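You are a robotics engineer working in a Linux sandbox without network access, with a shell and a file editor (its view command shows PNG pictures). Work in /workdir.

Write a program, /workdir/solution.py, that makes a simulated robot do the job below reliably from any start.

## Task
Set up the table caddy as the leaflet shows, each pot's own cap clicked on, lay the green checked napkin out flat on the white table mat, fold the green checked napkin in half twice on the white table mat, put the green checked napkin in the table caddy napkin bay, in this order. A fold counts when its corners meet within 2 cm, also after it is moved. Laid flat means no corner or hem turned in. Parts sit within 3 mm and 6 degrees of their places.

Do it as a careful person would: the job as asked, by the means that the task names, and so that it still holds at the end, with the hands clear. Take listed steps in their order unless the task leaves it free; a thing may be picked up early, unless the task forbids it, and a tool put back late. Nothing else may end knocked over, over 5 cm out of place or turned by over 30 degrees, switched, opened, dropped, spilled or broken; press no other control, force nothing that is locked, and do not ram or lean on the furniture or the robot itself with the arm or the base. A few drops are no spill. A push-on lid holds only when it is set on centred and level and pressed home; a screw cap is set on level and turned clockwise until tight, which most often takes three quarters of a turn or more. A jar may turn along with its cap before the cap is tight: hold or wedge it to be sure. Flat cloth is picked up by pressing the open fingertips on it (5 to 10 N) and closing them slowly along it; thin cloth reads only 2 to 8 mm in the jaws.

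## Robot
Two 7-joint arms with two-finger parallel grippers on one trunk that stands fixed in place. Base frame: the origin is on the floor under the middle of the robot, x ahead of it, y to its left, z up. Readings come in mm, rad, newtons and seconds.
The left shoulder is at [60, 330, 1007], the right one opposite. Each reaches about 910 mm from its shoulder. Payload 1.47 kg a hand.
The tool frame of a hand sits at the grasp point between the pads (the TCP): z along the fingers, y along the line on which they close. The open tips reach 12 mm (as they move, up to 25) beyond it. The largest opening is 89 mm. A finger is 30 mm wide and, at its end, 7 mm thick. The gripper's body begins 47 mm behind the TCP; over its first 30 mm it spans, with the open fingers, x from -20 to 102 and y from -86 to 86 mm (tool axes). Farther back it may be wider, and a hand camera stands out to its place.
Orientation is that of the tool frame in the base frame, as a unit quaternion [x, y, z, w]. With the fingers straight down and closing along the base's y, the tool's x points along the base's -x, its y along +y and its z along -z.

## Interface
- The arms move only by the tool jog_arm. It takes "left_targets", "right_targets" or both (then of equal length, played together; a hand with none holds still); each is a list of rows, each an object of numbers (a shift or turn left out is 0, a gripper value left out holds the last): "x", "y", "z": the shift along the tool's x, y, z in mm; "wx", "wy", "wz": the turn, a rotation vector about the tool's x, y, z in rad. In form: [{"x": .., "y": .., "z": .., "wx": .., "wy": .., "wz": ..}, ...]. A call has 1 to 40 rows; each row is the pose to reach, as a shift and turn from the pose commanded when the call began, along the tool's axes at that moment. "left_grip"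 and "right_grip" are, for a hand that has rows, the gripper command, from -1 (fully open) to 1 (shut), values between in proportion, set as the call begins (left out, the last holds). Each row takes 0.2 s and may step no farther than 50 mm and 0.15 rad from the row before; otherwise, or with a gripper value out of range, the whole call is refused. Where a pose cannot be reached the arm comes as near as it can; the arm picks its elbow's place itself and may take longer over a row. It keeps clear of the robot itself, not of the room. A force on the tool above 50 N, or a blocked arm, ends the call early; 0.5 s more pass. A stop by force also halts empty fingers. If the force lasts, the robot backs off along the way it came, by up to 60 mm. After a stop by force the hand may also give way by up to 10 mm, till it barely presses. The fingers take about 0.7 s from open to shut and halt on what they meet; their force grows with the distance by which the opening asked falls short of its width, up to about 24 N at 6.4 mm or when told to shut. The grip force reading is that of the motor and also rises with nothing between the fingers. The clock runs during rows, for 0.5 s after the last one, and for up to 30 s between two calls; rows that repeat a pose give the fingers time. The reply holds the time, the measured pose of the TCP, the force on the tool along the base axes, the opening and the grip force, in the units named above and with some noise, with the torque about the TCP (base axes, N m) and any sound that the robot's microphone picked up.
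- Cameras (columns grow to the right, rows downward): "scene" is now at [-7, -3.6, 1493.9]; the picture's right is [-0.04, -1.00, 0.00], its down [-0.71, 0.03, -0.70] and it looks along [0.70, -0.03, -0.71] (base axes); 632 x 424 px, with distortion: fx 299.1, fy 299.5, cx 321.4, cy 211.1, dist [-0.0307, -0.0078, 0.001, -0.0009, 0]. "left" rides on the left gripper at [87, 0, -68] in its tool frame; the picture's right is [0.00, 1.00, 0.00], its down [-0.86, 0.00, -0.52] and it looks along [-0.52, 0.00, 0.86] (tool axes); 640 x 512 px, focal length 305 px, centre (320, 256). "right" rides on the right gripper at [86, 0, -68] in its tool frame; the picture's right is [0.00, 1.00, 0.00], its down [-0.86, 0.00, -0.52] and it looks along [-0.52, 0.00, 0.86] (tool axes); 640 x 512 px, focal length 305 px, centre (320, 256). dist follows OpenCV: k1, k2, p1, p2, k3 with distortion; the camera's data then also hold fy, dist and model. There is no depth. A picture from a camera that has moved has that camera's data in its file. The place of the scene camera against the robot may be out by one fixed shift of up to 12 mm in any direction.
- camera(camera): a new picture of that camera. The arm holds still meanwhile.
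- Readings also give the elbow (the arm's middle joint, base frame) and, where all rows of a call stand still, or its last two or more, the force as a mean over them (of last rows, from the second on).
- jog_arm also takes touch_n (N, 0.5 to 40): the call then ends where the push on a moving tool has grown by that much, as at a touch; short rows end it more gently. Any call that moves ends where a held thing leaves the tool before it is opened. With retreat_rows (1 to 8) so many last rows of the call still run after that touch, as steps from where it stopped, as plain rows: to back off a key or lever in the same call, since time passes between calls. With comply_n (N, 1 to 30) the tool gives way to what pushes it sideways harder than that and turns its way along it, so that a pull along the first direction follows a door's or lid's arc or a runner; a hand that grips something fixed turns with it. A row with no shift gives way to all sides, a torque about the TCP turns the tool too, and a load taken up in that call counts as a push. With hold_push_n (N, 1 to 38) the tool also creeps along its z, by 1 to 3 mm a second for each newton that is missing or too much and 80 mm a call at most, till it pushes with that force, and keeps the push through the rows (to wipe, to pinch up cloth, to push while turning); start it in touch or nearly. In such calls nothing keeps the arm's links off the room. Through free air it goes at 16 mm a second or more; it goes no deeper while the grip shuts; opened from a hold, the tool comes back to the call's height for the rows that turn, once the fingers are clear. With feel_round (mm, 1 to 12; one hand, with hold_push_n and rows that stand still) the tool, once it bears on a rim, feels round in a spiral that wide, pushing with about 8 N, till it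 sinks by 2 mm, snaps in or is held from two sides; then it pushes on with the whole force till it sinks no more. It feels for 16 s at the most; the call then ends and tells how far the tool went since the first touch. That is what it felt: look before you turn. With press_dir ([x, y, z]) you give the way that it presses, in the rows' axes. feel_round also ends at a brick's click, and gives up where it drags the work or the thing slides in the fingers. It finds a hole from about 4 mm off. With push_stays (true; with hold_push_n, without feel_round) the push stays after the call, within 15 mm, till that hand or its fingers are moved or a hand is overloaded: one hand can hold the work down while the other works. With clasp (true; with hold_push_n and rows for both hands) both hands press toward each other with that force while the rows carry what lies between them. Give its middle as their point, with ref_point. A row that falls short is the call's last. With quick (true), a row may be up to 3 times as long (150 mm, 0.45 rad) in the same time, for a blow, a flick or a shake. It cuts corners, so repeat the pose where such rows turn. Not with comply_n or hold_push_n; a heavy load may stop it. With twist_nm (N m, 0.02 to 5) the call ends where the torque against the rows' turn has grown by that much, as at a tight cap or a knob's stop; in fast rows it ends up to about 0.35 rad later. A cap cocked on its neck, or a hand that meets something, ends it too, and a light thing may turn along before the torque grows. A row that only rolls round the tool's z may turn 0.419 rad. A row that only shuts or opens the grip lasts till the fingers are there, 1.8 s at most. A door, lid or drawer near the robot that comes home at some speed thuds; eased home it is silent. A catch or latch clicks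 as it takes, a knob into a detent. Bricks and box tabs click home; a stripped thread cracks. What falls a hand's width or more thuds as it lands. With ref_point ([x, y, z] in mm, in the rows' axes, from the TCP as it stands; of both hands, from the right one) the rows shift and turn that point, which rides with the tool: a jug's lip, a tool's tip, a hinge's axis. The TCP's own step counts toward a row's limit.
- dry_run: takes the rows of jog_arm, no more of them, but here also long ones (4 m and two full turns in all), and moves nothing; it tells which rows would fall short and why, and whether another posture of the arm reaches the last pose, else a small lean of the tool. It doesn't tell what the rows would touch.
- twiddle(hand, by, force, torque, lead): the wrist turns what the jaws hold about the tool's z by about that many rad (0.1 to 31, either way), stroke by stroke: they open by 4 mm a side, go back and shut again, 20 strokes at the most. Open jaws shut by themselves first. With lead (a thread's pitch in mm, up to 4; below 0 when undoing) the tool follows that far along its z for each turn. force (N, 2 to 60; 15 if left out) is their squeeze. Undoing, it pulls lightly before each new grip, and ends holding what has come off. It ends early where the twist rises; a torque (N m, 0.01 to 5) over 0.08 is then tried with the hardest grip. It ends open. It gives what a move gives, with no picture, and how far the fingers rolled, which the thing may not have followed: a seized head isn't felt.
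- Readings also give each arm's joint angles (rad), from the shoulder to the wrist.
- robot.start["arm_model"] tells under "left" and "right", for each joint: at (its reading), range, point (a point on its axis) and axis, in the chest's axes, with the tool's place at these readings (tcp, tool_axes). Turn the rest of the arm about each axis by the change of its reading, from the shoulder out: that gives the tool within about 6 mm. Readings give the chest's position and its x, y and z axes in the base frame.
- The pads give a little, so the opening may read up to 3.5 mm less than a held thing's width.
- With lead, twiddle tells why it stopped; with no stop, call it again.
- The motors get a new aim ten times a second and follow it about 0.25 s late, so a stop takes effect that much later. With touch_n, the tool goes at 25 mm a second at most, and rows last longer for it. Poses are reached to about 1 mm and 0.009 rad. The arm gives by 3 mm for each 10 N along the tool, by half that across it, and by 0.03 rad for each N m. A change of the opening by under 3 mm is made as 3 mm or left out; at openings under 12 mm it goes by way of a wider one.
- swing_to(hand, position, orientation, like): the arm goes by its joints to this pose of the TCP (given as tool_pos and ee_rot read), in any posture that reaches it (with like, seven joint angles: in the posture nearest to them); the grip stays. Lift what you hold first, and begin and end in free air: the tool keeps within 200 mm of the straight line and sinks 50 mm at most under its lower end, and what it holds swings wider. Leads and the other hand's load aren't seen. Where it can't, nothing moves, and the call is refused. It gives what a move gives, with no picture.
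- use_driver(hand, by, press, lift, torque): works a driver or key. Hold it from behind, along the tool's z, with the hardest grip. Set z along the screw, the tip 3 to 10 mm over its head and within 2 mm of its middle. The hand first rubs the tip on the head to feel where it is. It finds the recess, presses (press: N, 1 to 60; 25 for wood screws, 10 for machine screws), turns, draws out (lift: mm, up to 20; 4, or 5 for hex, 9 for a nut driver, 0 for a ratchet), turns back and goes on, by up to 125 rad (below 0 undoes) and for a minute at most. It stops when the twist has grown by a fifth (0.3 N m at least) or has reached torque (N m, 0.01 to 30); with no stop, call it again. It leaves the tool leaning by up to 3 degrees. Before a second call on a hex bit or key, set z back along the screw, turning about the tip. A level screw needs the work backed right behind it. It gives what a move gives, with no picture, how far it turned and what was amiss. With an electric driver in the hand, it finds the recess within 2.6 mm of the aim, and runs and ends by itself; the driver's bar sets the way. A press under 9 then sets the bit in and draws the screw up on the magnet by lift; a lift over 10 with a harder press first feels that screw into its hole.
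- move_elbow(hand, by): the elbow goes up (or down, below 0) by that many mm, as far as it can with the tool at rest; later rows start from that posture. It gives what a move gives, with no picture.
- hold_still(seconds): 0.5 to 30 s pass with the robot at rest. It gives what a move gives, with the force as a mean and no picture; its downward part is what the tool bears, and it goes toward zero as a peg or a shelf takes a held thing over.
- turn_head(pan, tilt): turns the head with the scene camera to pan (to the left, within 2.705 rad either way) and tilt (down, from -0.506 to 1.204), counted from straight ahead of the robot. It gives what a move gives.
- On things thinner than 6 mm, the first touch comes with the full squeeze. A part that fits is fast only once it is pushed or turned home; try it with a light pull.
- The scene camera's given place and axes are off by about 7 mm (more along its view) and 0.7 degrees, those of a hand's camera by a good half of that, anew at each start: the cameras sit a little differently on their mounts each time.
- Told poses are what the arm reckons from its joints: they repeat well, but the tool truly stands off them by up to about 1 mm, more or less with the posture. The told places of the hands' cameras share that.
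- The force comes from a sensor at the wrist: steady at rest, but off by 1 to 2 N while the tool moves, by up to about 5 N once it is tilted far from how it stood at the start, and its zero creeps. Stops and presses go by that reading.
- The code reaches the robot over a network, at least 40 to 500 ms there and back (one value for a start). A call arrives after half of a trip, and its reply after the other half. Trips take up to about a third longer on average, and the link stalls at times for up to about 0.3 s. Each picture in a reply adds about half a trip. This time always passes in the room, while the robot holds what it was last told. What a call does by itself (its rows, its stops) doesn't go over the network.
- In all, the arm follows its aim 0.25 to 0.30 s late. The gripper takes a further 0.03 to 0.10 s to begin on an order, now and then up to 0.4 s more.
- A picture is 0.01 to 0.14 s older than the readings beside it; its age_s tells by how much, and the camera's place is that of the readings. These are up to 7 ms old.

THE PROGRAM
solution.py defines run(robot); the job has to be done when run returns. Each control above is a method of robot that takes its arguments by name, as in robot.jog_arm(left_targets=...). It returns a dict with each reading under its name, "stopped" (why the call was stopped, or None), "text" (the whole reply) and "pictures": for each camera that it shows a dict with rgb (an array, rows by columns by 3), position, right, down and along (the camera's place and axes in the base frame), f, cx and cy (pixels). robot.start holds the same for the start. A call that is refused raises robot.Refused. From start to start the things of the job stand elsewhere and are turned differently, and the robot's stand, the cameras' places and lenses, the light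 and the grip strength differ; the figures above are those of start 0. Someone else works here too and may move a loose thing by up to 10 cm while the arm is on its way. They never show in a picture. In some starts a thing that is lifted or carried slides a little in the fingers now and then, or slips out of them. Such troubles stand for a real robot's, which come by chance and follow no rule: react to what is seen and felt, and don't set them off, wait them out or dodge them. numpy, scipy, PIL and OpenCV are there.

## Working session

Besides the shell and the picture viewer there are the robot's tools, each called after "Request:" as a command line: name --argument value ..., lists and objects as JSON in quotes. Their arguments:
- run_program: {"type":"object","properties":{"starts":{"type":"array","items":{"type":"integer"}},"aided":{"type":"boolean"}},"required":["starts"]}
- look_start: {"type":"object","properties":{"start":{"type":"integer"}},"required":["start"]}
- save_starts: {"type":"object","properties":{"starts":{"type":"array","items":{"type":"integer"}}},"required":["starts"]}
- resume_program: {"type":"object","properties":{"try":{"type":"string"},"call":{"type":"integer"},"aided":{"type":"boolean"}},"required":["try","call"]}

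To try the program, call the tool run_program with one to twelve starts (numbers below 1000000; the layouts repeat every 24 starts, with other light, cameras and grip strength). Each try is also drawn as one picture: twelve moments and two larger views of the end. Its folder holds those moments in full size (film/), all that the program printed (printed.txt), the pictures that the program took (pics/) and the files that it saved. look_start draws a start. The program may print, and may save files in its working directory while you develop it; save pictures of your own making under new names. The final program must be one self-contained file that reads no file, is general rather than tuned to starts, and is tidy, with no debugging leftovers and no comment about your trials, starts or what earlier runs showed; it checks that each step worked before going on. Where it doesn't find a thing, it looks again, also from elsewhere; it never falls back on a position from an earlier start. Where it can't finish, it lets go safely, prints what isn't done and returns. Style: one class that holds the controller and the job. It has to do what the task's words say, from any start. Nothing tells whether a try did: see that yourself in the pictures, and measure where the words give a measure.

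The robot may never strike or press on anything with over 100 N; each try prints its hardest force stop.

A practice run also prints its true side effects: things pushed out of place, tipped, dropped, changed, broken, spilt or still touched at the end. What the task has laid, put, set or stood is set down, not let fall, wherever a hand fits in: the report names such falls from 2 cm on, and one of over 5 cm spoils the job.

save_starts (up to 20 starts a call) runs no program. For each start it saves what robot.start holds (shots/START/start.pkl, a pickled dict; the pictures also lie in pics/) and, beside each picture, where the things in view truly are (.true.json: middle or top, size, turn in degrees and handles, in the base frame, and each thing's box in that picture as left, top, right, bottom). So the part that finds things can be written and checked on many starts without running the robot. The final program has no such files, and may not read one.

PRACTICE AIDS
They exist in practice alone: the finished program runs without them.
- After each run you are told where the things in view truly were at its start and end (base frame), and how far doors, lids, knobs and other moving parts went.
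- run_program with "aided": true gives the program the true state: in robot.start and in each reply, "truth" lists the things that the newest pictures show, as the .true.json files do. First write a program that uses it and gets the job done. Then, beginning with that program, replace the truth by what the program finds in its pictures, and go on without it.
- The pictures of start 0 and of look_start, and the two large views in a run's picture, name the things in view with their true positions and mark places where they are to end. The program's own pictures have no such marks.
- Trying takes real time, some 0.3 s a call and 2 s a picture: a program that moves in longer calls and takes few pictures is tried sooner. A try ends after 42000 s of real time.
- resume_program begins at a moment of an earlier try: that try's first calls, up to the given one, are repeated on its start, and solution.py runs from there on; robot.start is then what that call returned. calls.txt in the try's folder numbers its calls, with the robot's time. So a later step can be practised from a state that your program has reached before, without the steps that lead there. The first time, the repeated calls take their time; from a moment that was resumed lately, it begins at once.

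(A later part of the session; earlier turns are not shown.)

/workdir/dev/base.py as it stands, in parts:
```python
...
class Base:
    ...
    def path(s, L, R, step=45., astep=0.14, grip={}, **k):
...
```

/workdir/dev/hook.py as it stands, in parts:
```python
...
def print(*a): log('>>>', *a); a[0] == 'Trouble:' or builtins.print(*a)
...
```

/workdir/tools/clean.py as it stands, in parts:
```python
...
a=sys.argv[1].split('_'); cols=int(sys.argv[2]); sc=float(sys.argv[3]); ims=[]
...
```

```bash
cd /workdir && ls runs | tail -30 && ls tools src view | head -120
```

```text
041_start202
041_start203
041_start204
041_start205
041_start206
041_start207
041_start208
041_start209
042_start206
042_start210
042_start211
042_start212
042_start213
042_start214
042_start215
042_start216
042_start217
042_start218
043_start153
043_start154
043_start155
043_start156
043_start157
043_start158
043_start159
043_start160
043_start161
043_start162
043_start163
043_start164
src:
a_head.py
b_arms.py
c_sight.py
d_caddy.py
e_cloth_sight.py
f_cloth_hands.py
g_napkin.py
z_job.py

tools:
baysh.py
build.sh
caddymoves.py
clean.py
corners.py
crop.py
cuts.py
d01.py
dropcrops.py
dropped.py
ears.py
ends.py
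f1.py
f1all.py
f2all.py
foldfeat.py
folds.py
foldset.py
geo.py
hang.py
held.py
ik.py
kites.py
lays.py
lies.py
logs.sh
mock.py
multi.py
offline.py
orient.py
partpics.py
parts.py
patches.py
picks.py
pinches.py
seg.sh
shapes.py
shear.py
shear2.py
shear3.py
sheet.py
skew.py
slides.py
stage.py
starts.py
story.py
stripes.py
stripsh.py
surveyset.py
tab.py
white.py
yaws.py

view:
a.png
b.png
b1.png
b2.png
bay.png
c.png
flat.png
fold.png
starts0.png
starts1.png
starts2.png
starts3.png
```

```bash
cd /workdir && ls runs/043_start163 && cat runs/043_start163/printed.txt && ls runs/043_start163/pics | tail -30 && cat src/g_napkin.py
```

```text
calls.txt
film
film.png
pics
printed.txt
solution.py
Trouble: the folded napkin's corners do not meet
Done.
248_right.json
248_right.png
258_right.json
258_right.png
262_right.json
262_right.png
273_right.json
273_right.png
287_right.json
287_right.png
299_right.json
299_right.png
316_right.json
316_right.png
326_right.json
326_right.png
340_right.json
340_right.png
349_right.json
349_right.png
359_right.json
359_right.png
370_right.json
370_right.png
377_right.json
377_right.png
385_right.json
385_right.png
389_right.json
389_right.png

    # ------------------------------------------------------------------ laying the napkin flat

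    def lane(self):
        """The y of the flat napkin's middle: as near the mat's as the caddy leaves room for."""
        middle, inward = self.caddy
        side = max((middle + depth * toward(inward) + 107 * toward(inward + 90))[1] for depth in (-40, 242))
        return max(self.mat[1] + 5, side + HALF + 12)

    def take_tip(self, outline):
        """Lift the napkin with the left hand by its likeliest corner; where it lies in layers, by the top one alone."""
        tips, inner = self.tips(outline), self.inner_point(outline)
        if self.loose_end is not None:
            tips.sort(key=lambda tip: gap(tip[0], self.loose_end))
        self.loose_end = None
        inside, opening = (32, PEEL_OPENING) if self.layered else (17.5, PINCH_OPENING)
        spots = [(tip - inside * toward(way), way - 30) for tip, way in tips] + [(inner, heading(inner - SHOULDER[LEFT][:2]))]
        self.park(RIGHT)
        for xy, yaw in spots:
            if xy[0] > self.edge + 20 and 0 < xy[1] < 430 and self.leans(LEFT, xy, yaw):
                self.pinch({LEFT: (xy, yaw)}, opening)
                return self.move({LEFT: [pose(xy - 45 * toward(yaw + 30), 900, self.at(LEFT)[3])]})
        raise RuntimeError('the napkin is out of reach')

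    def trail(self, twist):
        """Trail the napkin from the left hand over the mat, like a kite. Returns its outline and its tail."""
        x, y = self.mat - (75, 0)
        self.move({LEFT: [pose((x, y + dy), z, yaw + twist) for dy, z, yaw in
                          ((-150, 1180, 65), (-120, 1140, 65), (20, 1080, 65), (295, 770, 60))]})
        self.check_cloth([LEFT])
        _, outline = self.see_napkin(self.mat + (-55, 35))
        return outline, outline[np.linalg.norm(outline - self.at(LEFT)[:2], axis=1).argmax()]

    def open_out(self, outline, tail):
        """Hold the kite's far hem too and lay the napkin down away from the robot, which bares a second corner."""
        along = unit(self.walk(outline, tail, 90) - self.walk(outline, tail, 20))
        self.pinch({RIGHT: (self.walk(outline, tail, 88) + 15 * toward(heading(along) + 90), heading(along))}, 50)
        y, yaws = self.mat[1] + 60, (30, 10)
        self.carry_cloth([[moved(self.at(h), (-15, 0, 120)) for h in HANDS], self.abreast(610, y, 1050, 290, yaws)])
        apart = self.stretch(420) - 8
        self.carry_cloth([self.abreast(self.edge + dx, y + dy, z, apart, yaws) for dx, dy, z in
                          ((-25, 0, 1010), (-25, 0, 950), (95, 0, 890), (275, 10, 805), (325, 10, 795))], 38)
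        self.move({RIGHT: [moved(self.at(RIGHT), (-25, -10, 60))]}, 60, wait=1)

    def take_second_corner(self):
        _, outline = self.see_napkin(self.mat + (-25, 15))
        corner = outline[outline[:, 0].argmin()]
        if abs(gap(corner, self.at(LEFT)) - 300) > 80:
            raise RuntimeError('no second corner is bare')
        hem = heading(self.walk(outline, corner, -110) - self.walk(outline, corner, -20))
        self.pinch({RIGHT: (corner + 12 * toward(hem) + 23 * toward(hem - 90), hem)})
        self.hold_up({LEFT: (-60, -20, 150), RIGHT: (20, -60, 150)})

    def hold_up(self, lifts):
        """Lift the napkin by two corners and check by the hem between them that they are neighbours."""
        self.carry_cloth([[moved(self.at(h), lifts[h]) for h in HANDS], self.abreast(700, self.lane() + 25, 1085, 260, (90, 90))])
        if not 270 < self.stretch(350) < 340:
            raise RuntimeError('the napkin is not held by two neighbouring corners')

    def take_two_corners(self, outline):
        """Work a crumpled or folded napkin into both hands. The tail of a kite is always a corner."""
        twists = []
        for _ in range(10):
            if not self.holds_cloth(LEFT):
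                self.take_tip(outline)
                twists = [0] if self.layered else [0, 25]
            outline, tail = self.trail(twists.pop(0))
            length = gap(tail, self.at(LEFT))
            try:
                if length > NAPKIN + 7 and not self.layered:
                    self.open_out(outline, tail)
                    return self.take_second_corner()
            except RuntimeError as trouble:
                if not (self.holds_cloth(LEFT) and twists):
                    raise
                print('Trouble:', trouble)
            if length > NAPKIN - 33 and twists:
                self.withdraw(RIGHT)
                self.move({LEFT: [pose(self.mat + (-75, 150), 1120, 65)]})
            else:
                self.withdraw(LEFT)
                self.loose_end, self.layered = tail, length <= NAPKIN + 7 and not self.layered
        raise RuntimeError('the napkin would not open')

    def lies_across(self, outline):
        """Whether the napkin lies open, with its whole width across the table."""
        near, far = self.extremes(outline)
        width, depth = min(near[0, 1] - near[1, 1], far[0, 1] - far[1, 1]), (far - near)[:, 0].mean()
        return self.is_rectangle(outline) and width > NAPKIN - 80 and depth > HALF + 35

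    def see_across(self):
        """A picture and the outline of the napkin, which has to lie across the table's front."""
        pic, outline = self.see_napkin((self.edge + 150, self.lane()))
        if not self.lies_across(outline):
            raise RuntimeError('the napkin did not spread')
        return pic, outline

    def take_far_corners(self, outline):
        """Lift a napkin that lies across the table by its far corners."""
        near, far = self.extremes(outline)
        across, surplus = unit(far[0] - far[1]), far[:, 0].max() - self.edge - 235
        if surplus > 15:
            sides = {h: far[i] + 0.45 * (near[i] - far[i]) - 25 * SIDE[h] * across for i, h in enumerate(HANDS)}
            self.slide({h: (xy, xy - (surplus, 0)) for h, xy in sides.items()}, 0, {h: 0 for h in HANDS})
            self.park(LEFT)
        far = self.corners(*self.see_across())[0][1]
        across = unit(far[0] - far[1])
        self.pinch({h: (far[i] - 25 * toward(heading(across) - 90) + inset * across, heading(across))
                    for i, (h, inset) in enumerate(zip(HANDS, (-17, 23)))}, 40)
        self.hold_up({h: (-40, 0, 150) for h in HANDS})

    def square_up(self):
        """Let the hanging napkin sag to its left for a moment, which takes out the skew that trailing gives it."""
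        level = [self.at(hand) for hand in HANDS]
        sag = np.r_[0, gap(*level) / 2 * (toward(-20) - (1.01, 0))]
        self.carry_cloth([[moved(q, 20 * UP + SIDE[hand] * sag) for hand, q in zip(HANDS, level)]], 30)
        self.call('hold_still', seconds=1.5)
        self.carry_cloth([level], 30)

    def lay_toward_robot(self):
        """Lay the napkin down from two held corners and let these hang off the table's edge, where they straighten."""
        apart = gap(self.at(LEFT), self.at(RIGHT)) - 5

        def poses(*way):
            return [self.abreast(self.edge + dx, self.lane() + np.interp(dx, (0, 300), (-4, 25)), z, apart, (90, 90))
                    for dx, z in way]

        self.carry_cloth(poses((375, 1070), (372, 1052)), 25)
        self.carry_cloth(poses((255, 1000), (20, 775), (-10, 756)), 35)
        self.move(dict(zip(HANDS, zip(*poses((-38, 765), (-33, 830), (92, 900))))), 36, 30, wait=1)
        self.park(LEFT)

    def pull_onto_mat(self):
        far = self.extremes(self.see_across()[1])[1]
        across = unit(far[0] - far[1])
        ahead = toward(heading(across) - 90)
        goal = np.array([self.mat[0] - MAT / 2 + NAPKIN - 17, min(self.lane() + 8, self.mat[1] + 23)])
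        half = gap(*far) / 2 - 22.5
        self.slide({h: (corner - 24 * (ahead + SIDE[h] * across), goal + (0, SIDE[h] * half))
                    for h, corner in zip(HANDS, far)}, 14, {h: 14 for h in HANDS})
        self.park(LEFT)

    def fetch(self, outline):
        """Bring the napkin to the mat with the right hand; from the bay, by the top one of its loose corners."""
        spot, yaw = self.inner_point(outline), self.caddy[1]
        sides = np.array([toward(yaw), toward(yaw + 90)])
        if np.abs(sides @ (spot - self.bay())).max() < BAY / 2:
            inside = (outline - self.bay()) @ sides.T
            corner = inside[(inside @ (-1, 1)).argmax()]
            spot = self.bay() + np.clip(corner + (15, -33), (-76, -55), (76, 55)) @ sides
        self.pinch({RIGHT: (spot, yaw)}, PEEL_OPENING)
        self.lay_down(RIGHT)

    def lay_flat(self):
        """Lift the napkin by two corners, from wherever it lies, and lay it out on the mat."""
        if self.mat is None:
            self.find_mat()
        _, outline = self.see_napkin(self.mat + (0, 200))
        if self.inner_point(outline)[1] < 0:
            self.fetch(outline)
            _, outline = self.see_napkin(self.mat + (-80, 0))
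        if self.lies_across(outline) and self.relays < 2:
            self.relays += 1
            self.take_far_corners(outline)
        else:
            self.relays = 0
            self.take_two_corners(outline)
        self.layered = True
        self.square_up()
        self.lay_toward_robot()
        self.pull_onto_mat()
        self.inspect((self.mat[0], self.lane()), NAPKIN, NAPKIN, 18, 8.5)
        if np.abs(self.napkin - self.mat).max() > MAT / 2 + 20:
            raise RuntimeError('the napkin is not on the mat')

    # ------------------------------------------------------------------ folding it and putting it away

    def fold_once(self):
        """Lift the napkin by the middles of its sides, so that it hangs doubled, and lay it down so."""
        sides = self.napkin.mean(0)
        across = unit(sides[0] - sides[1])
        self.pinch({h: (side + inset * across + (2, 0), heading(across)) for h, side, inset in zip(HANDS, sides, (-20, 23))})
        apart = gap(self.at(LEFT), self.at(RIGHT))

        def poses(*way):
            return [[moved(q, (0, 0, 0, 0, lean)) for q in self.abreast(self.mat[0] + dx, self.lane() + 10, z, apart, (90, 90))]
                    for dx, z, lean in way]

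        self.carry_cloth([[raised(self.at(h), 150) for h in HANDS]]
                         + poses((65, 915, 0), (55, 880, 0), (-55, 790, 30), (-145, 750, 30)), 28, 625)
        self.move(dict(zip(HANDS, zip(*poses((-180, 775, 30), (-185, 830, 30), (-115, 900, 0))))), 30, 25, wait=1)
        self.park(LEFT)

    def turn_strip(self, y):
        """Slide the once folded napkin round till its right end points at the robot."""
        left, right = self.napkin.mean(0)
        start, goal = (left + right) / 2, np.array([self.edge + HALF + 25, y])
        half, way = gap(left, right) / 2 - 32, heading(left - right)
        paths = {LEFT: [], RIGHT: []}
        for share in np.linspace(0, 1, 10):
            middle = start + (goal - start) * (min(share * 4, 1), share) + (0, 35 * np.sin(np.pi * share))
            yaw = way * (1 - share)
            for hand, lean in ((LEFT, min(77 * share, 35) * toward(yaw)), (RIGHT, (0, 25))):
                paths[hand].append(self.standing(middle + SIDE[hand] * half * toward(yaw), yaw, lean))
        self.drag(paths)
        self.park(LEFT)

    def hang_over_edge(self, y):
        """Slide the strip till its near end hangs a little over the table's edge, square to it."""
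        near, far = self.napkin
        across = unit(near[0] - near[1])
        half = gap(*near) / 2 - 22
        self.slide({h: (near[i] + 42 * unit(far[i] - near[i]) - 22 * SIDE[h] * across,
                        (self.edge - HEM_OVERHANG + 42, y + SIDE[h] * half)) for i, h in enumerate(HANDS)},
                   0, {h: SIDE[h] * 90 for h in HANDS})
        self.park(LEFT)

    def fold_again(self):
        """Carry the strip's near corners, which hang over the table's edge, onto the far ones."""
        near, far = self.napkin
        styles = {h: (SPLAY[h], SIDE[h] * 90) for h in HANDS}
        self.scoop({h: (near[i][1] - 17 * SIDE[h], *styles[h]) for i, h in enumerate(HANDS)})
        ends = {h: np.array([far[i][0] - TAB_FALL, self.at(h)[1] + far[1][1] - near[1][1], TABLE + 22]) for i, h in enumerate(HANDS)}
        tilt = next((t for t in range(10, SCOOP_TILT) if all(
            self.posture(h, self.slanted(h, ends[h] + (12, 0, 0), t, *styles[h]))[0] < 622 for h in HANDS)), SCOOP_TILT)
        paths = {h: [self.slanted(h, ends[h] + (self.at(h)[:3] - ends[h]) * (1 - share, 1 - share, 0) + height * UP,
                                  SCOOP_TILT + (tilt - SCOOP_TILT) * min(share / 0.6, 1), *styles[h])
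                     for share, height in ((0.12, 40), (0.36, 110), (0.54, 112), (0.88, 36), (1, 0))] for h in HANDS}
        self.move(paths, step=22, span=None)
        self.check_cloth(HANDS)
        self.move({h: [moved(paths[h][-1], shift) for shift in HEM_RELEASE] for h in HANDS}, 24, 20, 626, wait=3)
        self.park(LEFT)

    def lift_folded(self):
        """Slide the twice folded napkin to the table's edge and lift it there by its crease."""
        near = self.napkin[0]
        grasp, y = near.mean(0) + 42 * toward(heading(near[0] - near[1]) - 90), self.lane() - 35
        self.slide({RIGHT: (grasp, (self.edge - CREASE_OVERHANG + 42, y))}, 0, {RIGHT: -90})
        self.inspect((self.edge + 80, y), HALF, HALF)
        self.scoop({RIGHT: (self.napkin[..., 1].mean(), SPLAY[RIGHT], 90)})
        self.move({RIGHT: self.crease_path((58, 832, 25), (123, 927, 0))}, step=25, span=635)

    def crease_path(self, *way):
        """Poses for the hand that holds the crease, each by its distance from the table's edge, height and tilt."""
        return [self.slanted(RIGHT, (self.edge + dx, self.at(RIGHT)[1], z), tilt, SPLAY[RIGHT], 90) for dx, z, tilt in way]

    def settle_fold(self):
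        """Let the twice folded napkin hang from its crease, which evens its layers, and lay it back."""
        self.lift_folded()
        self.move({RIGHT: self.crease_path((255, 920, 25), (240, 882, 28), (150, 825, 38), (70, 763, 45))}, step=25, span=635)
        self.move({RIGHT: self.crease_path((45, 785, 45), (35, 870, 40))}, 30, 25, 635, wait=2)

    def fold_twice(self):
        y = self.lane() - 35
        self.fold_once()
        self.inspect((self.mat[0] - 70, self.lane()), NAPKIN, HALF, 16, 18)
        self.turn_strip(y)
        self.inspect((self.edge + 190, y), HALF, NAPKIN)
        self.hang_over_edge(y)
        self.inspect((self.edge + 150, y), HALF, NAPKIN)
        self.fold_again()
        if not self.folded_well(*self.inspect((self.edge + 200, y), HALF, HALF), TABLE + 5):
            self.settle_fold()
            if not self.folded_well(*self.inspect((self.edge + 130, y), HALF, HALF), TABLE + 5):
                raise RuntimeError("the folded napkin's corners do not meet")

    def over_bay(self, offset, z, tilt, skew=0):
        """The right hand's pose that far left of the bay's middle, the crease that it holds skewed against the bay's side."""
        inward = self.caddy[1]
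        return self.slanted(RIGHT, np.r_[self.bay() + offset * toward(inward + 90), z],
                            -tilt, SPLAY[RIGHT] + 0.75 * skew, 90, inward - 90 + skew)

    def trail_into_bay(self):
        """Draw the hanging napkin over the mat and the caddy's side into the bay; the skew keeps its layers from fanning out."""
        self.move({RIGHT: [self.over_bay(*way, 9) for way in ((240, 975, 20), (270, 925, 25), (250, 895, 25), (170, 860, 25),
                                                              (90, 815, 28), (20, 790, 28))] + [self.over_bay(-56, 768, 28)]},
                  step=25, span=635)
        self.check_cloth([RIGHT])
        self.move({RIGHT: [self.over_bay(-68, 795, 28), self.over_bay(-72, 880, 28)]}, 30, 25, 635, wait=2)

    def put_in_bay(self):
        """Trail the folded napkin by its crease over the caddy's side into the bay."""
        self.lift_folded()
        for offset, back in ((160, 115), (160, 200), (250, 115), (40, 30), (-150, 115)):
            self.move({RIGHT: [moved(self.over_bay(offset, 1000, 0), -back * toward(self.caddy[1]))]}, step=25, span=635)
            pic = self.look()
            if self.track_caddy(pic, 2) or self.find_caddy([pic], 3):
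                break
        else:
            raise RuntimeError('the caddy was not found')
        self.trail_into_bay()
        pic, outline = self.inspect(self.bay(), HALF, HALF)
        if not self.folded_well(pic, outline, FLOOR + 6):
            raise RuntimeError('the fold did not hold')
        if not (self.track_caddy(pic, 2) or self.find_caddy([pic], 3)):
            self.survey()
        sides = np.array([toward(self.caddy[1]), toward(self.caddy[1] + 90)])
        if np.abs((outline - self.bay()) @ sides.T).max() > BAY / 2 + 4:
            raise RuntimeError('the napkin is not inside its bay')
```

```bash
cd /workdir && cat src/e_cloth_sight.py && cat src/z_job.py
```

```text
    # ------------------------------------------------------------------ finding the mat and the napkin

    def look_down(self, place):
        """A picture from over a place, or from as near to it as the right hand gets."""
        view = self.view_from(np.r_[np.clip(place, (560, -250), (700, 130)), 1130], 45)
        try:
            self.move({RIGHT: [view]}, WIDE, span=618)
        except RuntimeError:
            self.swing(RIGHT, view)
        return self.look()

    def find_mat(self):
        """Find the middle of the mat and, before it, the table's front edge."""
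        for place in ((660, 80), (700, -40), (600, 130)):
            pic = self.look_down(place)
            plan, shown = self.plan_view(pic, pic['log'], TABLE)
            red, green, blue = np.moveaxis(plan, 2, 0)
            shown &= green < red + 0.1
            wood, bright = np.percentile((blue - red)[shown], 20), np.percentile(green[shown], 90)
            white = (blue - red > wood + 0.3) & (green > bright - 0.45)
            size = int(MAT / CELL) | 1
            fits = cv2.blur((white - 0.5) * shown, (size, size), borderType=cv2.BORDER_CONSTANT)
            mat = GRID.reshape(-1, 2)[fits.argmax()]
            x, y = np.arange(-100, -12, 0.5) + mat[0] - MAT / 2, np.arange(-MAT / 2, MAT / 2, 4) + mat[1]
            points = np.stack(np.meshgrid(x, y, TABLE), -1)[:, :, 0]
            points = points[self.in_view(pic, points).all(1)]
            if fits.max() > 0.25 and len(points) > 10:
                steps = np.diff(gaussian_filter1d(self.sample(pic['log'], self.project(pic, points)), 2, axis=1), axis=1)
                self.mat, self.edge = mat, x[np.median(np.linalg.norm(steps, axis=2), axis=0).argmax()] + 0.25
                return
        raise RuntimeError('the mat was not found')

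    def green_outline(self, pic):
        """The rim of the largest green patch, anticlockwise, and the share of it that is hidden; or None."""
        plan, shown = self.plan_view(pic, pic['log'][..., 1] - pic['log'][..., 0], TABLE + 3)
        cap = self.slot(COLOURS.index('green'), 'cap') + 7 * UP
        behind = pic['eye'] + (cap - pic['eye']) * (TABLE - pic['eye'][2]) / (cap[2] - pic['eye'][2])
        for spot in np.linspace(cap, behind, 4):
            plan[np.linalg.norm(GRID - spot[:2], axis=2) < 26] = 0
        shown &= GRID[..., 0] > self.edge - 30
        if np.sum(shown & (plan > 0.12)) < 500:
            return None
        green = shown & (plan > max(np.percentile(plan[shown & (plan > 0.12)], 75) - 0.24, 0.025))
        green = cv2.morphologyEx(green.astype(np.uint8), cv2.MORPH_OPEN, np.ones((3, 3)))
        green = cv2.morphologyEx(green, cv2.MORPH_CLOSE, cv2.getStructuringElement(cv2.MORPH_ELLIPSE, (13, 13)))
        rim = max(cv2.findContours(green, cv2.RETR_EXTERNAL, cv2.CHAIN_APPROX_NONE)[0], key=cv2.contourArea)
        if cv2.contourArea(rim) * CELL ** 2 < 0.06 * NAPKIN ** 2:
            return None
        rows, columns = rim[:, 0, 1], rim[:, 0, 0]
        return GRID[rows, columns], 1 - cv2.erode(shown.astype(np.uint8), np.ones((5, 5)))[rows, columns].mean()

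    def see_napkin(self, place):
        """A picture of the whole napkin and its outline; looks from elsewhere if it isn't at the place."""
        others = [self.mat, self.mat + (0, 200), self.mat - (150, 0), self.bay()]
        best = None
        while True:
            pic = self.look_down(np.subtract(place, (20, 15)))
            found = self.green_outline(pic)
            if found and (best is None or found[1] < best[2]):
                first, best = best is None, (pic, *found)
                if first and found[1] > 0.2:
                    place = found[0].mean(0)
                    continue
            if best:
                return best[:2]
            if not others:
                raise RuntimeError('the napkin was not found')
            place = others.pop(0)

    @staticmethod
    def inner_point(outline):
        """A point well inside an outline."""
        middles = (outline + np.roll(outline, len(outline) // 2, axis=0))[::4] / 2
        return max(middles, key=lambda point: cv2.pointPolygonTest(outline.astype(np.float32), tuple(point), True))

    @staticmethod
    def walk(outline, start, distance):
        """The point of an outline that far from its point near start, anticlockwise if above 0."""
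        ahead = np.roll(outline, -np.argmin(np.linalg.norm(outline - start, axis=1)), axis=0)[::1 if distance > 0 else -1]
        return ahead[np.argmax(np.linalg.norm(ahead - start, axis=1) >= abs(distance))]

    def tips(self, outline):
        """The outline's tips as (place, direction they point in), the most promising first."""
        middle, found = outline.mean(0), []
        for tip in cv2.convexHull(outline.astype(np.float32))[:, 0].astype(float):
            out = tip - (self.walk(outline, tip, 45) + self.walk(outline, tip, -45)) / 2
            found.append((np.linalg.norm(out) + 0.1 * gap(tip, middle) + 8 * unit(out)[0], tip, heading(out)))
        found.sort(key=lambda entry: -entry[0])
        return [(tip, way) for i, (_, tip, way) in enumerate(found) if all(gap(tip, other) > 40 for _, other, _ in found[:i])]

    @staticmethod
    def extremes(outline):
        """An outline's outermost points: near and far, each left and right."""
        return outline[(outline @ np.array([[-1, -1, 1, 1], [1, -1, 1, -1]])).argmax(0)].reshape(2, 2, 2)

    def stripe_merit(self, pic, hem, outward):
        """Above 0 where a pale stripe of the check seems to run along outside the green at these points."""
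        offsets = np.arange(-42, 14.)
        points = hem[:, None] + offsets[:, None] * outward
        colours = np.median(self.sample(pic['log'], self.project(pic, np.dstack([points, np.full(points.shape[:2], TABLE + 2)]))), axis=0)
        stripe, band, beyond = colours[colours[offsets < -5, 0].argmax()], colours[offsets == 5][0], colours[-1]
        return min(0.17, np.abs(band - beyond).max()) - np.abs(band - stripe).max()

    def corners(self, pic, outline):
        """A four-cornered outline's near and far corners, each left and right, and how far each is cut off."""
        box = cv2.boxPoints(cv2.minAreaRect(outline.astype(np.float32))).astype(float)
        box = box[np.argsort([heading(corner - box.mean(0)) for corner in box])]
        lines, merits = [], []
        for a, b in zip(box, np.roll(box, -1, axis=0)):
            length, along = gap(a, b), unit(b - a)
            outward = np.array([along[1], -along[0]])
            s, d = (outline - a) @ along, (outline - a) @ outward
            steps = np.arange(22, length - 21, 3.)
            depth = median_filter([d[np.abs(s - step) < 2.5].max() for step in steps], 7) + CELL / 2
            merits.append(self.stripe_merit(pic, a + steps[:, None] * along + depth[:, None] * outward, outward))
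            for end in (steps < 80, steps > length - 80):
                slope, offset = np.polyfit(steps[end], depth[end], 1)
                normal = unit(outward - slope * along)
                lines.append((*normal, normal @ (a + offset * outward)))
        striped = np.array(merits) > np.maximum(np.roll(merits, 2), 0)    # never two opposite sides
        pairs = np.roll(np.c_[lines, STRIPE * striped.repeat(2)], 1, axis=0).reshape(4, 2, 4)
        green, whole = (np.linalg.solve(pairs[..., :2], pairs[..., 2:3] + k * pairs[..., 3:])[..., 0] for k in (0, 1))
        cut = np.linalg.norm(green[:, None] - outline, axis=2).min(1)
        return whole[[[3, 0], [2, 1]],], cut[[[3, 0], [2, 1]],]

    @staticmethod
    def is_rectangle(outline):
        short, long = sorted(cv2.minAreaRect(outline.astype(np.float32))[1])
        return short > 0.7 * HALF and cv2.contourArea(outline.astype(np.float32)) > 0.7 * short * long

    def inspect(self, place, width, length, slack=40, cut=40):
        """Find the corners of the napkin, which has to lie there as such a rectangle. Returns the picture and outline."""
        pic, outline = self.see_napkin(place)
        if self.is_rectangle(outline):
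            self.napkin, cuts = self.corners(pic, outline)
            widths, lengths = (np.linalg.norm(np.diff(self.napkin, axis=axis), axis=2) for axis in (1, 0))
            if max(np.abs(widths - width).max(), np.abs(lengths - length).max()) < slack and cuts.max() < cut:
                return pic, outline
        raise RuntimeError('the napkin does not lie as it should')

    def whole_rim(self, pic, outline, z):
        """The rim round a green outline and the pale stripes outside it, which differ from the ground mainly in hue."""
        plan, shown = self.plan_view(pic, pic['log'], z)
        green = cv2.fillPoly(np.zeros(shown.shape, np.uint8), [np.rint((outline - GRID[0, 0]) / CELL).astype(np.int32)[:, ::-1]], 1)
        beyond, cloth = cv2.distanceTransform(1 - green, cv2.DIST_L2, 3) * CELL, plan[green > 0]
        ground = np.median(plan[shown & (beyond > 14) & (beyond < 22)], axis=0)
        stripe = np.median(cloth[cloth[:, 0] > np.percentile(cloth[:, 0], 70)], axis=0) - ground
        hue = stripe - 0.9 * stripe.mean()
        whole = green | (((plan - ground) @ hue > 0.55 * stripe @ hue) & (beyond < 14))
        whole = cv2.morphologyEx(cv2.morphologyEx(whole, cv2.MORPH_CLOSE, np.ones((5, 5))), cv2.MORPH_OPEN, np.ones((3, 3)))
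        rim = max(cv2.findContours(whole, cv2.RETR_EXTERNAL, cv2.CHAIN_APPROX_NONE)[0], key=cv2.contourArea)
        return GRID[rim[:, 0, 1], rim[:, 0, 0]].astype(np.float32)

    def evenness(self, pic, middle, angle, z):
        """How well the check repeats over the folded napkin's top where it does so worst; 1 at best."""
        steps = np.arange(-72., 73)
        points = middle + steps[:, None, None] * toward(angle) + steps[:, None] * toward(angle + 90)
        top = self.sample(pic['log'][..., 0], self.project(pic, np.dstack([points, np.full(points.shape[:2], z)])))
        top = cv2.GaussianBlur(top, (0, 0), 1.5) - cv2.GaussianBlur(top, (0, 0), CHECK / 2)
        return min(cv2.matchTemplate(rows[i + CHECK - 3:i + 2 * CHECK + 3], rows[i:i + CHECK, 3:-3], cv2.TM_CCOEFF_NORMED).max()
                   for rows in (top, top.T) for i in range(0, len(steps) - 2 * CHECK - 3, 13))

    def folded_well(self, pic, outline, z):
        """Whether the twice folded napkin lies as one square, with no layer standing out or turned back."""
        rim = self.whole_rim(pic, outline, z)
        middle, size, angle = box = cv2.minAreaRect(rim)
        cuts = np.linalg.norm(cv2.boxPoints(box)[:, None] - rim, axis=2).min(1)
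        return HALF - 10 < min(size) and max(size) < HALF + 25 and cuts.max() < 22 and self.evenness(pic, middle, angle, z) > 0.68

    # ------------------------------------------------------------------ the job

    def let_go(self):
        """Set down what the hands hold and take them clear."""
        if self.carried and self.width(RIGHT) > 10:
            taken = self.carried[1]
            self.rise([RIGHT], 860)
            self.move({RIGHT: [pose(taken, 860, taken[3], taken[4:]), raised(taken, 18)]}, span=None)
            self.shift({RIGHT: -30 * UP}, 8, touch_n=4)
        self.carried = None
        for hand, other in (HANDS, HANDS[::-1]):
            if self.holds_cloth(hand) and self.at(hand)[2] > TABLE + 70:
                self.withdraw(other)
                self.lay_down(hand)
        self.shift({h: 0 * UP for h in HANDS}, grip=58)
        self.rise(HANDS, 880)
        self.park(LEFT)

    def attempt(self, step, tries, *args):
        """Do a step; if it goes wrong, let go and start it over from a new look."""
        troubles = []
        while len(troubles) < tries and sum('not found' in trouble for trouble in troubles) < 2:
            try:
                if troubles:
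                    self.let_go()
                return step(*args)
            except RuntimeError as trouble:
                print('Trouble:', trouble)
                troubles.append(str(trouble))
        raise RuntimeError('giving up')

    def set_up_caddy(self):
        self.park(LEFT)
        self.swing(RIGHT, self.view_from((660, -340, 1060), -70))
        self.attempt(self.survey, 2)
        if ('pot', 'white') in self.parts and ('pot', 'green') in self.parts:
            self.board_yaw = np.clip(heading(self.parts['pot', 'green'] - self.parts['pot', 'white']), -25, 25)
        for step in (self.put_pot, self.put_cap):
            for colour in COLOURS:
                self.attempt(step, 7, colour)
        self.park(RIGHT)

    def do_napkin(self):
        """Spread, fold and put away the napkin; whatever goes wrong, it is spread anew."""
        self.done = 1
        for step in (self.lay_flat, self.fold_twice, self.put_in_bay):
            step()
            self.done += 1

    def run(self):
        try:
            self.set_up_caddy()
            self.attempt(self.do_napkin, 6)
        except RuntimeError:
            print('Not done:', ', '.join(STEPS[self.done:]))
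            with suppress(RuntimeError):
                self.attempt(self.let_go, 2)
        else:
            print('Done.')


def run(robot):
    CaddyJob(robot).run()
```

View /workdir/view/bay.png

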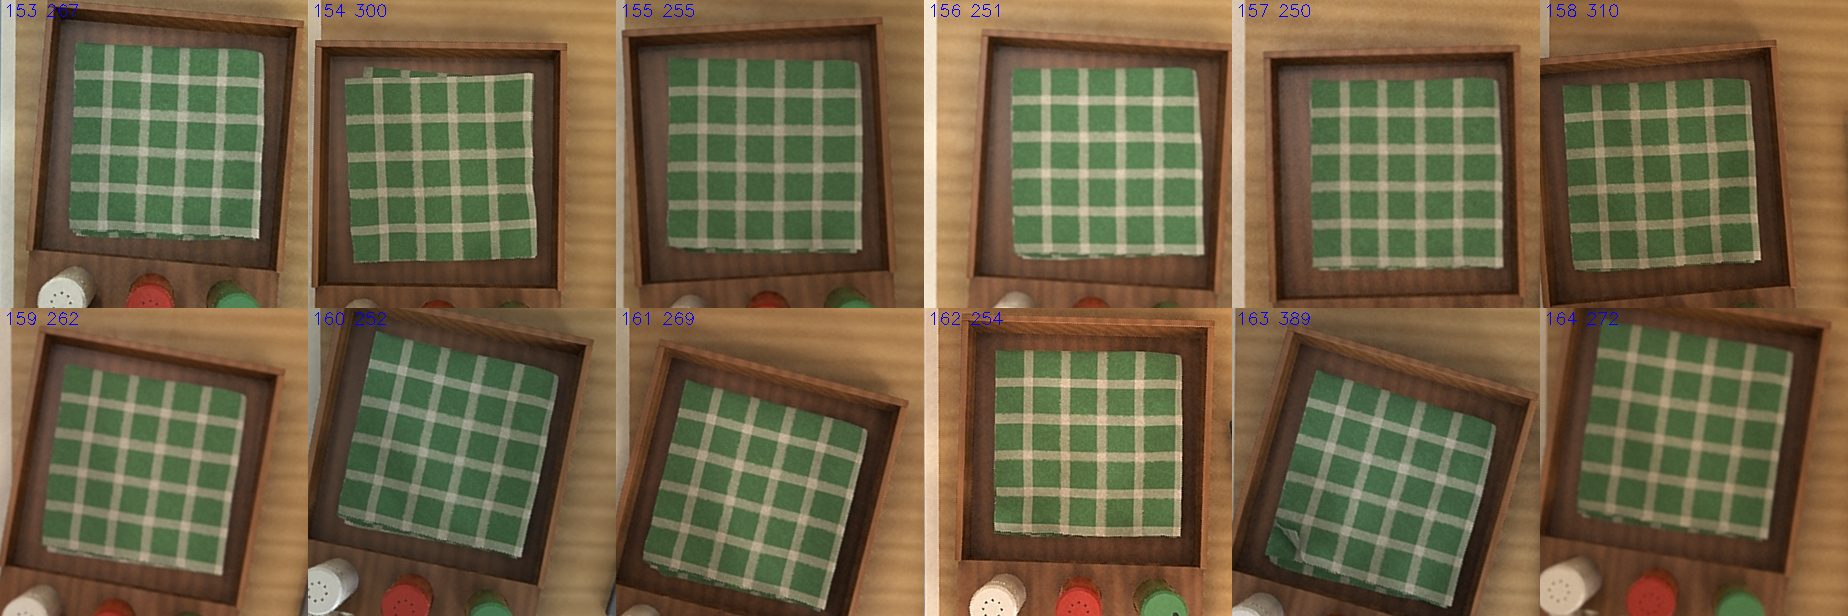

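```bash
cd /workdir && cat tools/offline.py && cat tools/foldset.py && cat tools/clean.py && python3 - <<'E'
from PIL import Image, ImageDraw
import glob,os
fs=sorted(glob.glob('runs/043_start163/pics/*_right.png'))[-14:]
print([os.path.basename(f) for f in fs])
fs=fs[-12:]
W,H=480,384
im=Image.new('RGB',(W*4,H*3))
for i,f in enumerate(fs):
    p=Image.open(f).convert('RGB').resize((W,H)); ImageDraw.Draw(p).text((5,5),os.path.basename(f),fill=(255,0,0))
    im.paste(p,((i%4)*W,(i//4)*H))
im.save('view/a.png')
E
```

```text
"""job = offline.job(); pic = offline.pic(job, pkl)"""
import sys, os, glob, pickle, numpy as np, types
from scipy.spatial.transform import Rotation
np.set_printoptions(precision=1, suppress=True, linewidth=200, legacy='1.25')
G = {}; exec(''.join(open(f).read() for f in sorted(glob.glob('/workdir/src/*.py'))), G)
def job():
    j = G['CaddyJob'](types.SimpleNamespace(start={})); j.edge = 505.; j.mat = np.array([735, 79.]); j.caddy = (np.array([600., -230]), 0.); return j
def pic(j, f):
    D = pickle.load(open(f, 'rb')); j.state = dict(D['read']); j.mount = np.array(D.get('mount', np.zeros(6)))
    j.call = lambda *a, **k: {'pictures': {'right': D['pic']}}
    for b in D.get('truth') or []:
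        if b['name'] == 'table caddy napkin bay': j.caddy = (np.array(b['top'][:2]) - 134 * G['toward'](b['yaw'] + 90), b['yaw'] + 90)
    t = [t for t in D.get('truth') or [] if 'own_corners' in t]
    return j.look(), (t[0] if t else None)
import sys,glob,pickle,numpy as np
sys.path.insert(0,'/workdir/tools'); import offline as O
def load(tag,runs,most=70):
    out=[]
    for run in runs:
        for f in sorted(glob.glob(f'/workdir/runs/{int(run):03d}_*/p*_{tag}.pkl')):
            j=O.job(); pic,t=O.pic(j,f)
            if t is None: continue
            K=np.array(t['own_corners']); D=np.linalg.norm(K[:,None]-K[None],axis=2)
            key=min(max(D[0,1],D[2,3]),max(D[0,3],D[1,2])) if tag=='fold1' else D.max()
            g=j.green_outline(pic)
            if key<most and g: out.append((key,f,j,pic,g[0],K))
    return sorted(out,key=lambda e:e[0])
"""clean.py RUN[_start...] cols scale idx:x0,x1,y0,y1 ...  plan views from the pictures of a run without the dev hook"""
import sys,glob,re,cv2,numpy as np
sys.path.insert(0,'/workdir/tools'); from geo import *
a=sys.argv[1].split('_'); cols=int(sys.argv[2]); sc=float(sys.argv[3]); ims=[]
ds=sorted(glob.glob(f'/workdir/runs/{int(a[0]):03d}_*'),key=lambda d:int(re.findall(r'\d+',d)[-1]))
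if len(a)>1: ds=[d for d in ds if d.split('start')[-1] in a[1:]]
for key in sys.argv[4:]:
    i,box=key.split(':'); box=tuple(map(int,box.split(',')))
    for d in ds:
        f=sorted(glob.glob(d+'/pics/*_right.png'))[int(i)]
        c=ortho(loadpic(f),*box,744,sc)[:,:,::-1].copy()
        cv2.putText(c,d.split('start')[-1]+' '+f.split('/')[-1][:3],(4,16),0,0.55,(255,0,0),1); ims.append(c)
while len(ims)%cols: ims.append(ims[0]*0)
cv2.imwrite('/workdir/view/a.png',np.vstack([np.hstack(ims[i:i+cols]) for i in range(0,len(ims),cols)]))
['258_right.png', '262_right.png', '273_right.png', '287_right.png', '299_right.png', '316_right.png', '326_right.png', '340_right.png', '349_right.png', '359_right.png', '370_right.png', '377_right.png', '385_right.png', '389_right.png']
```

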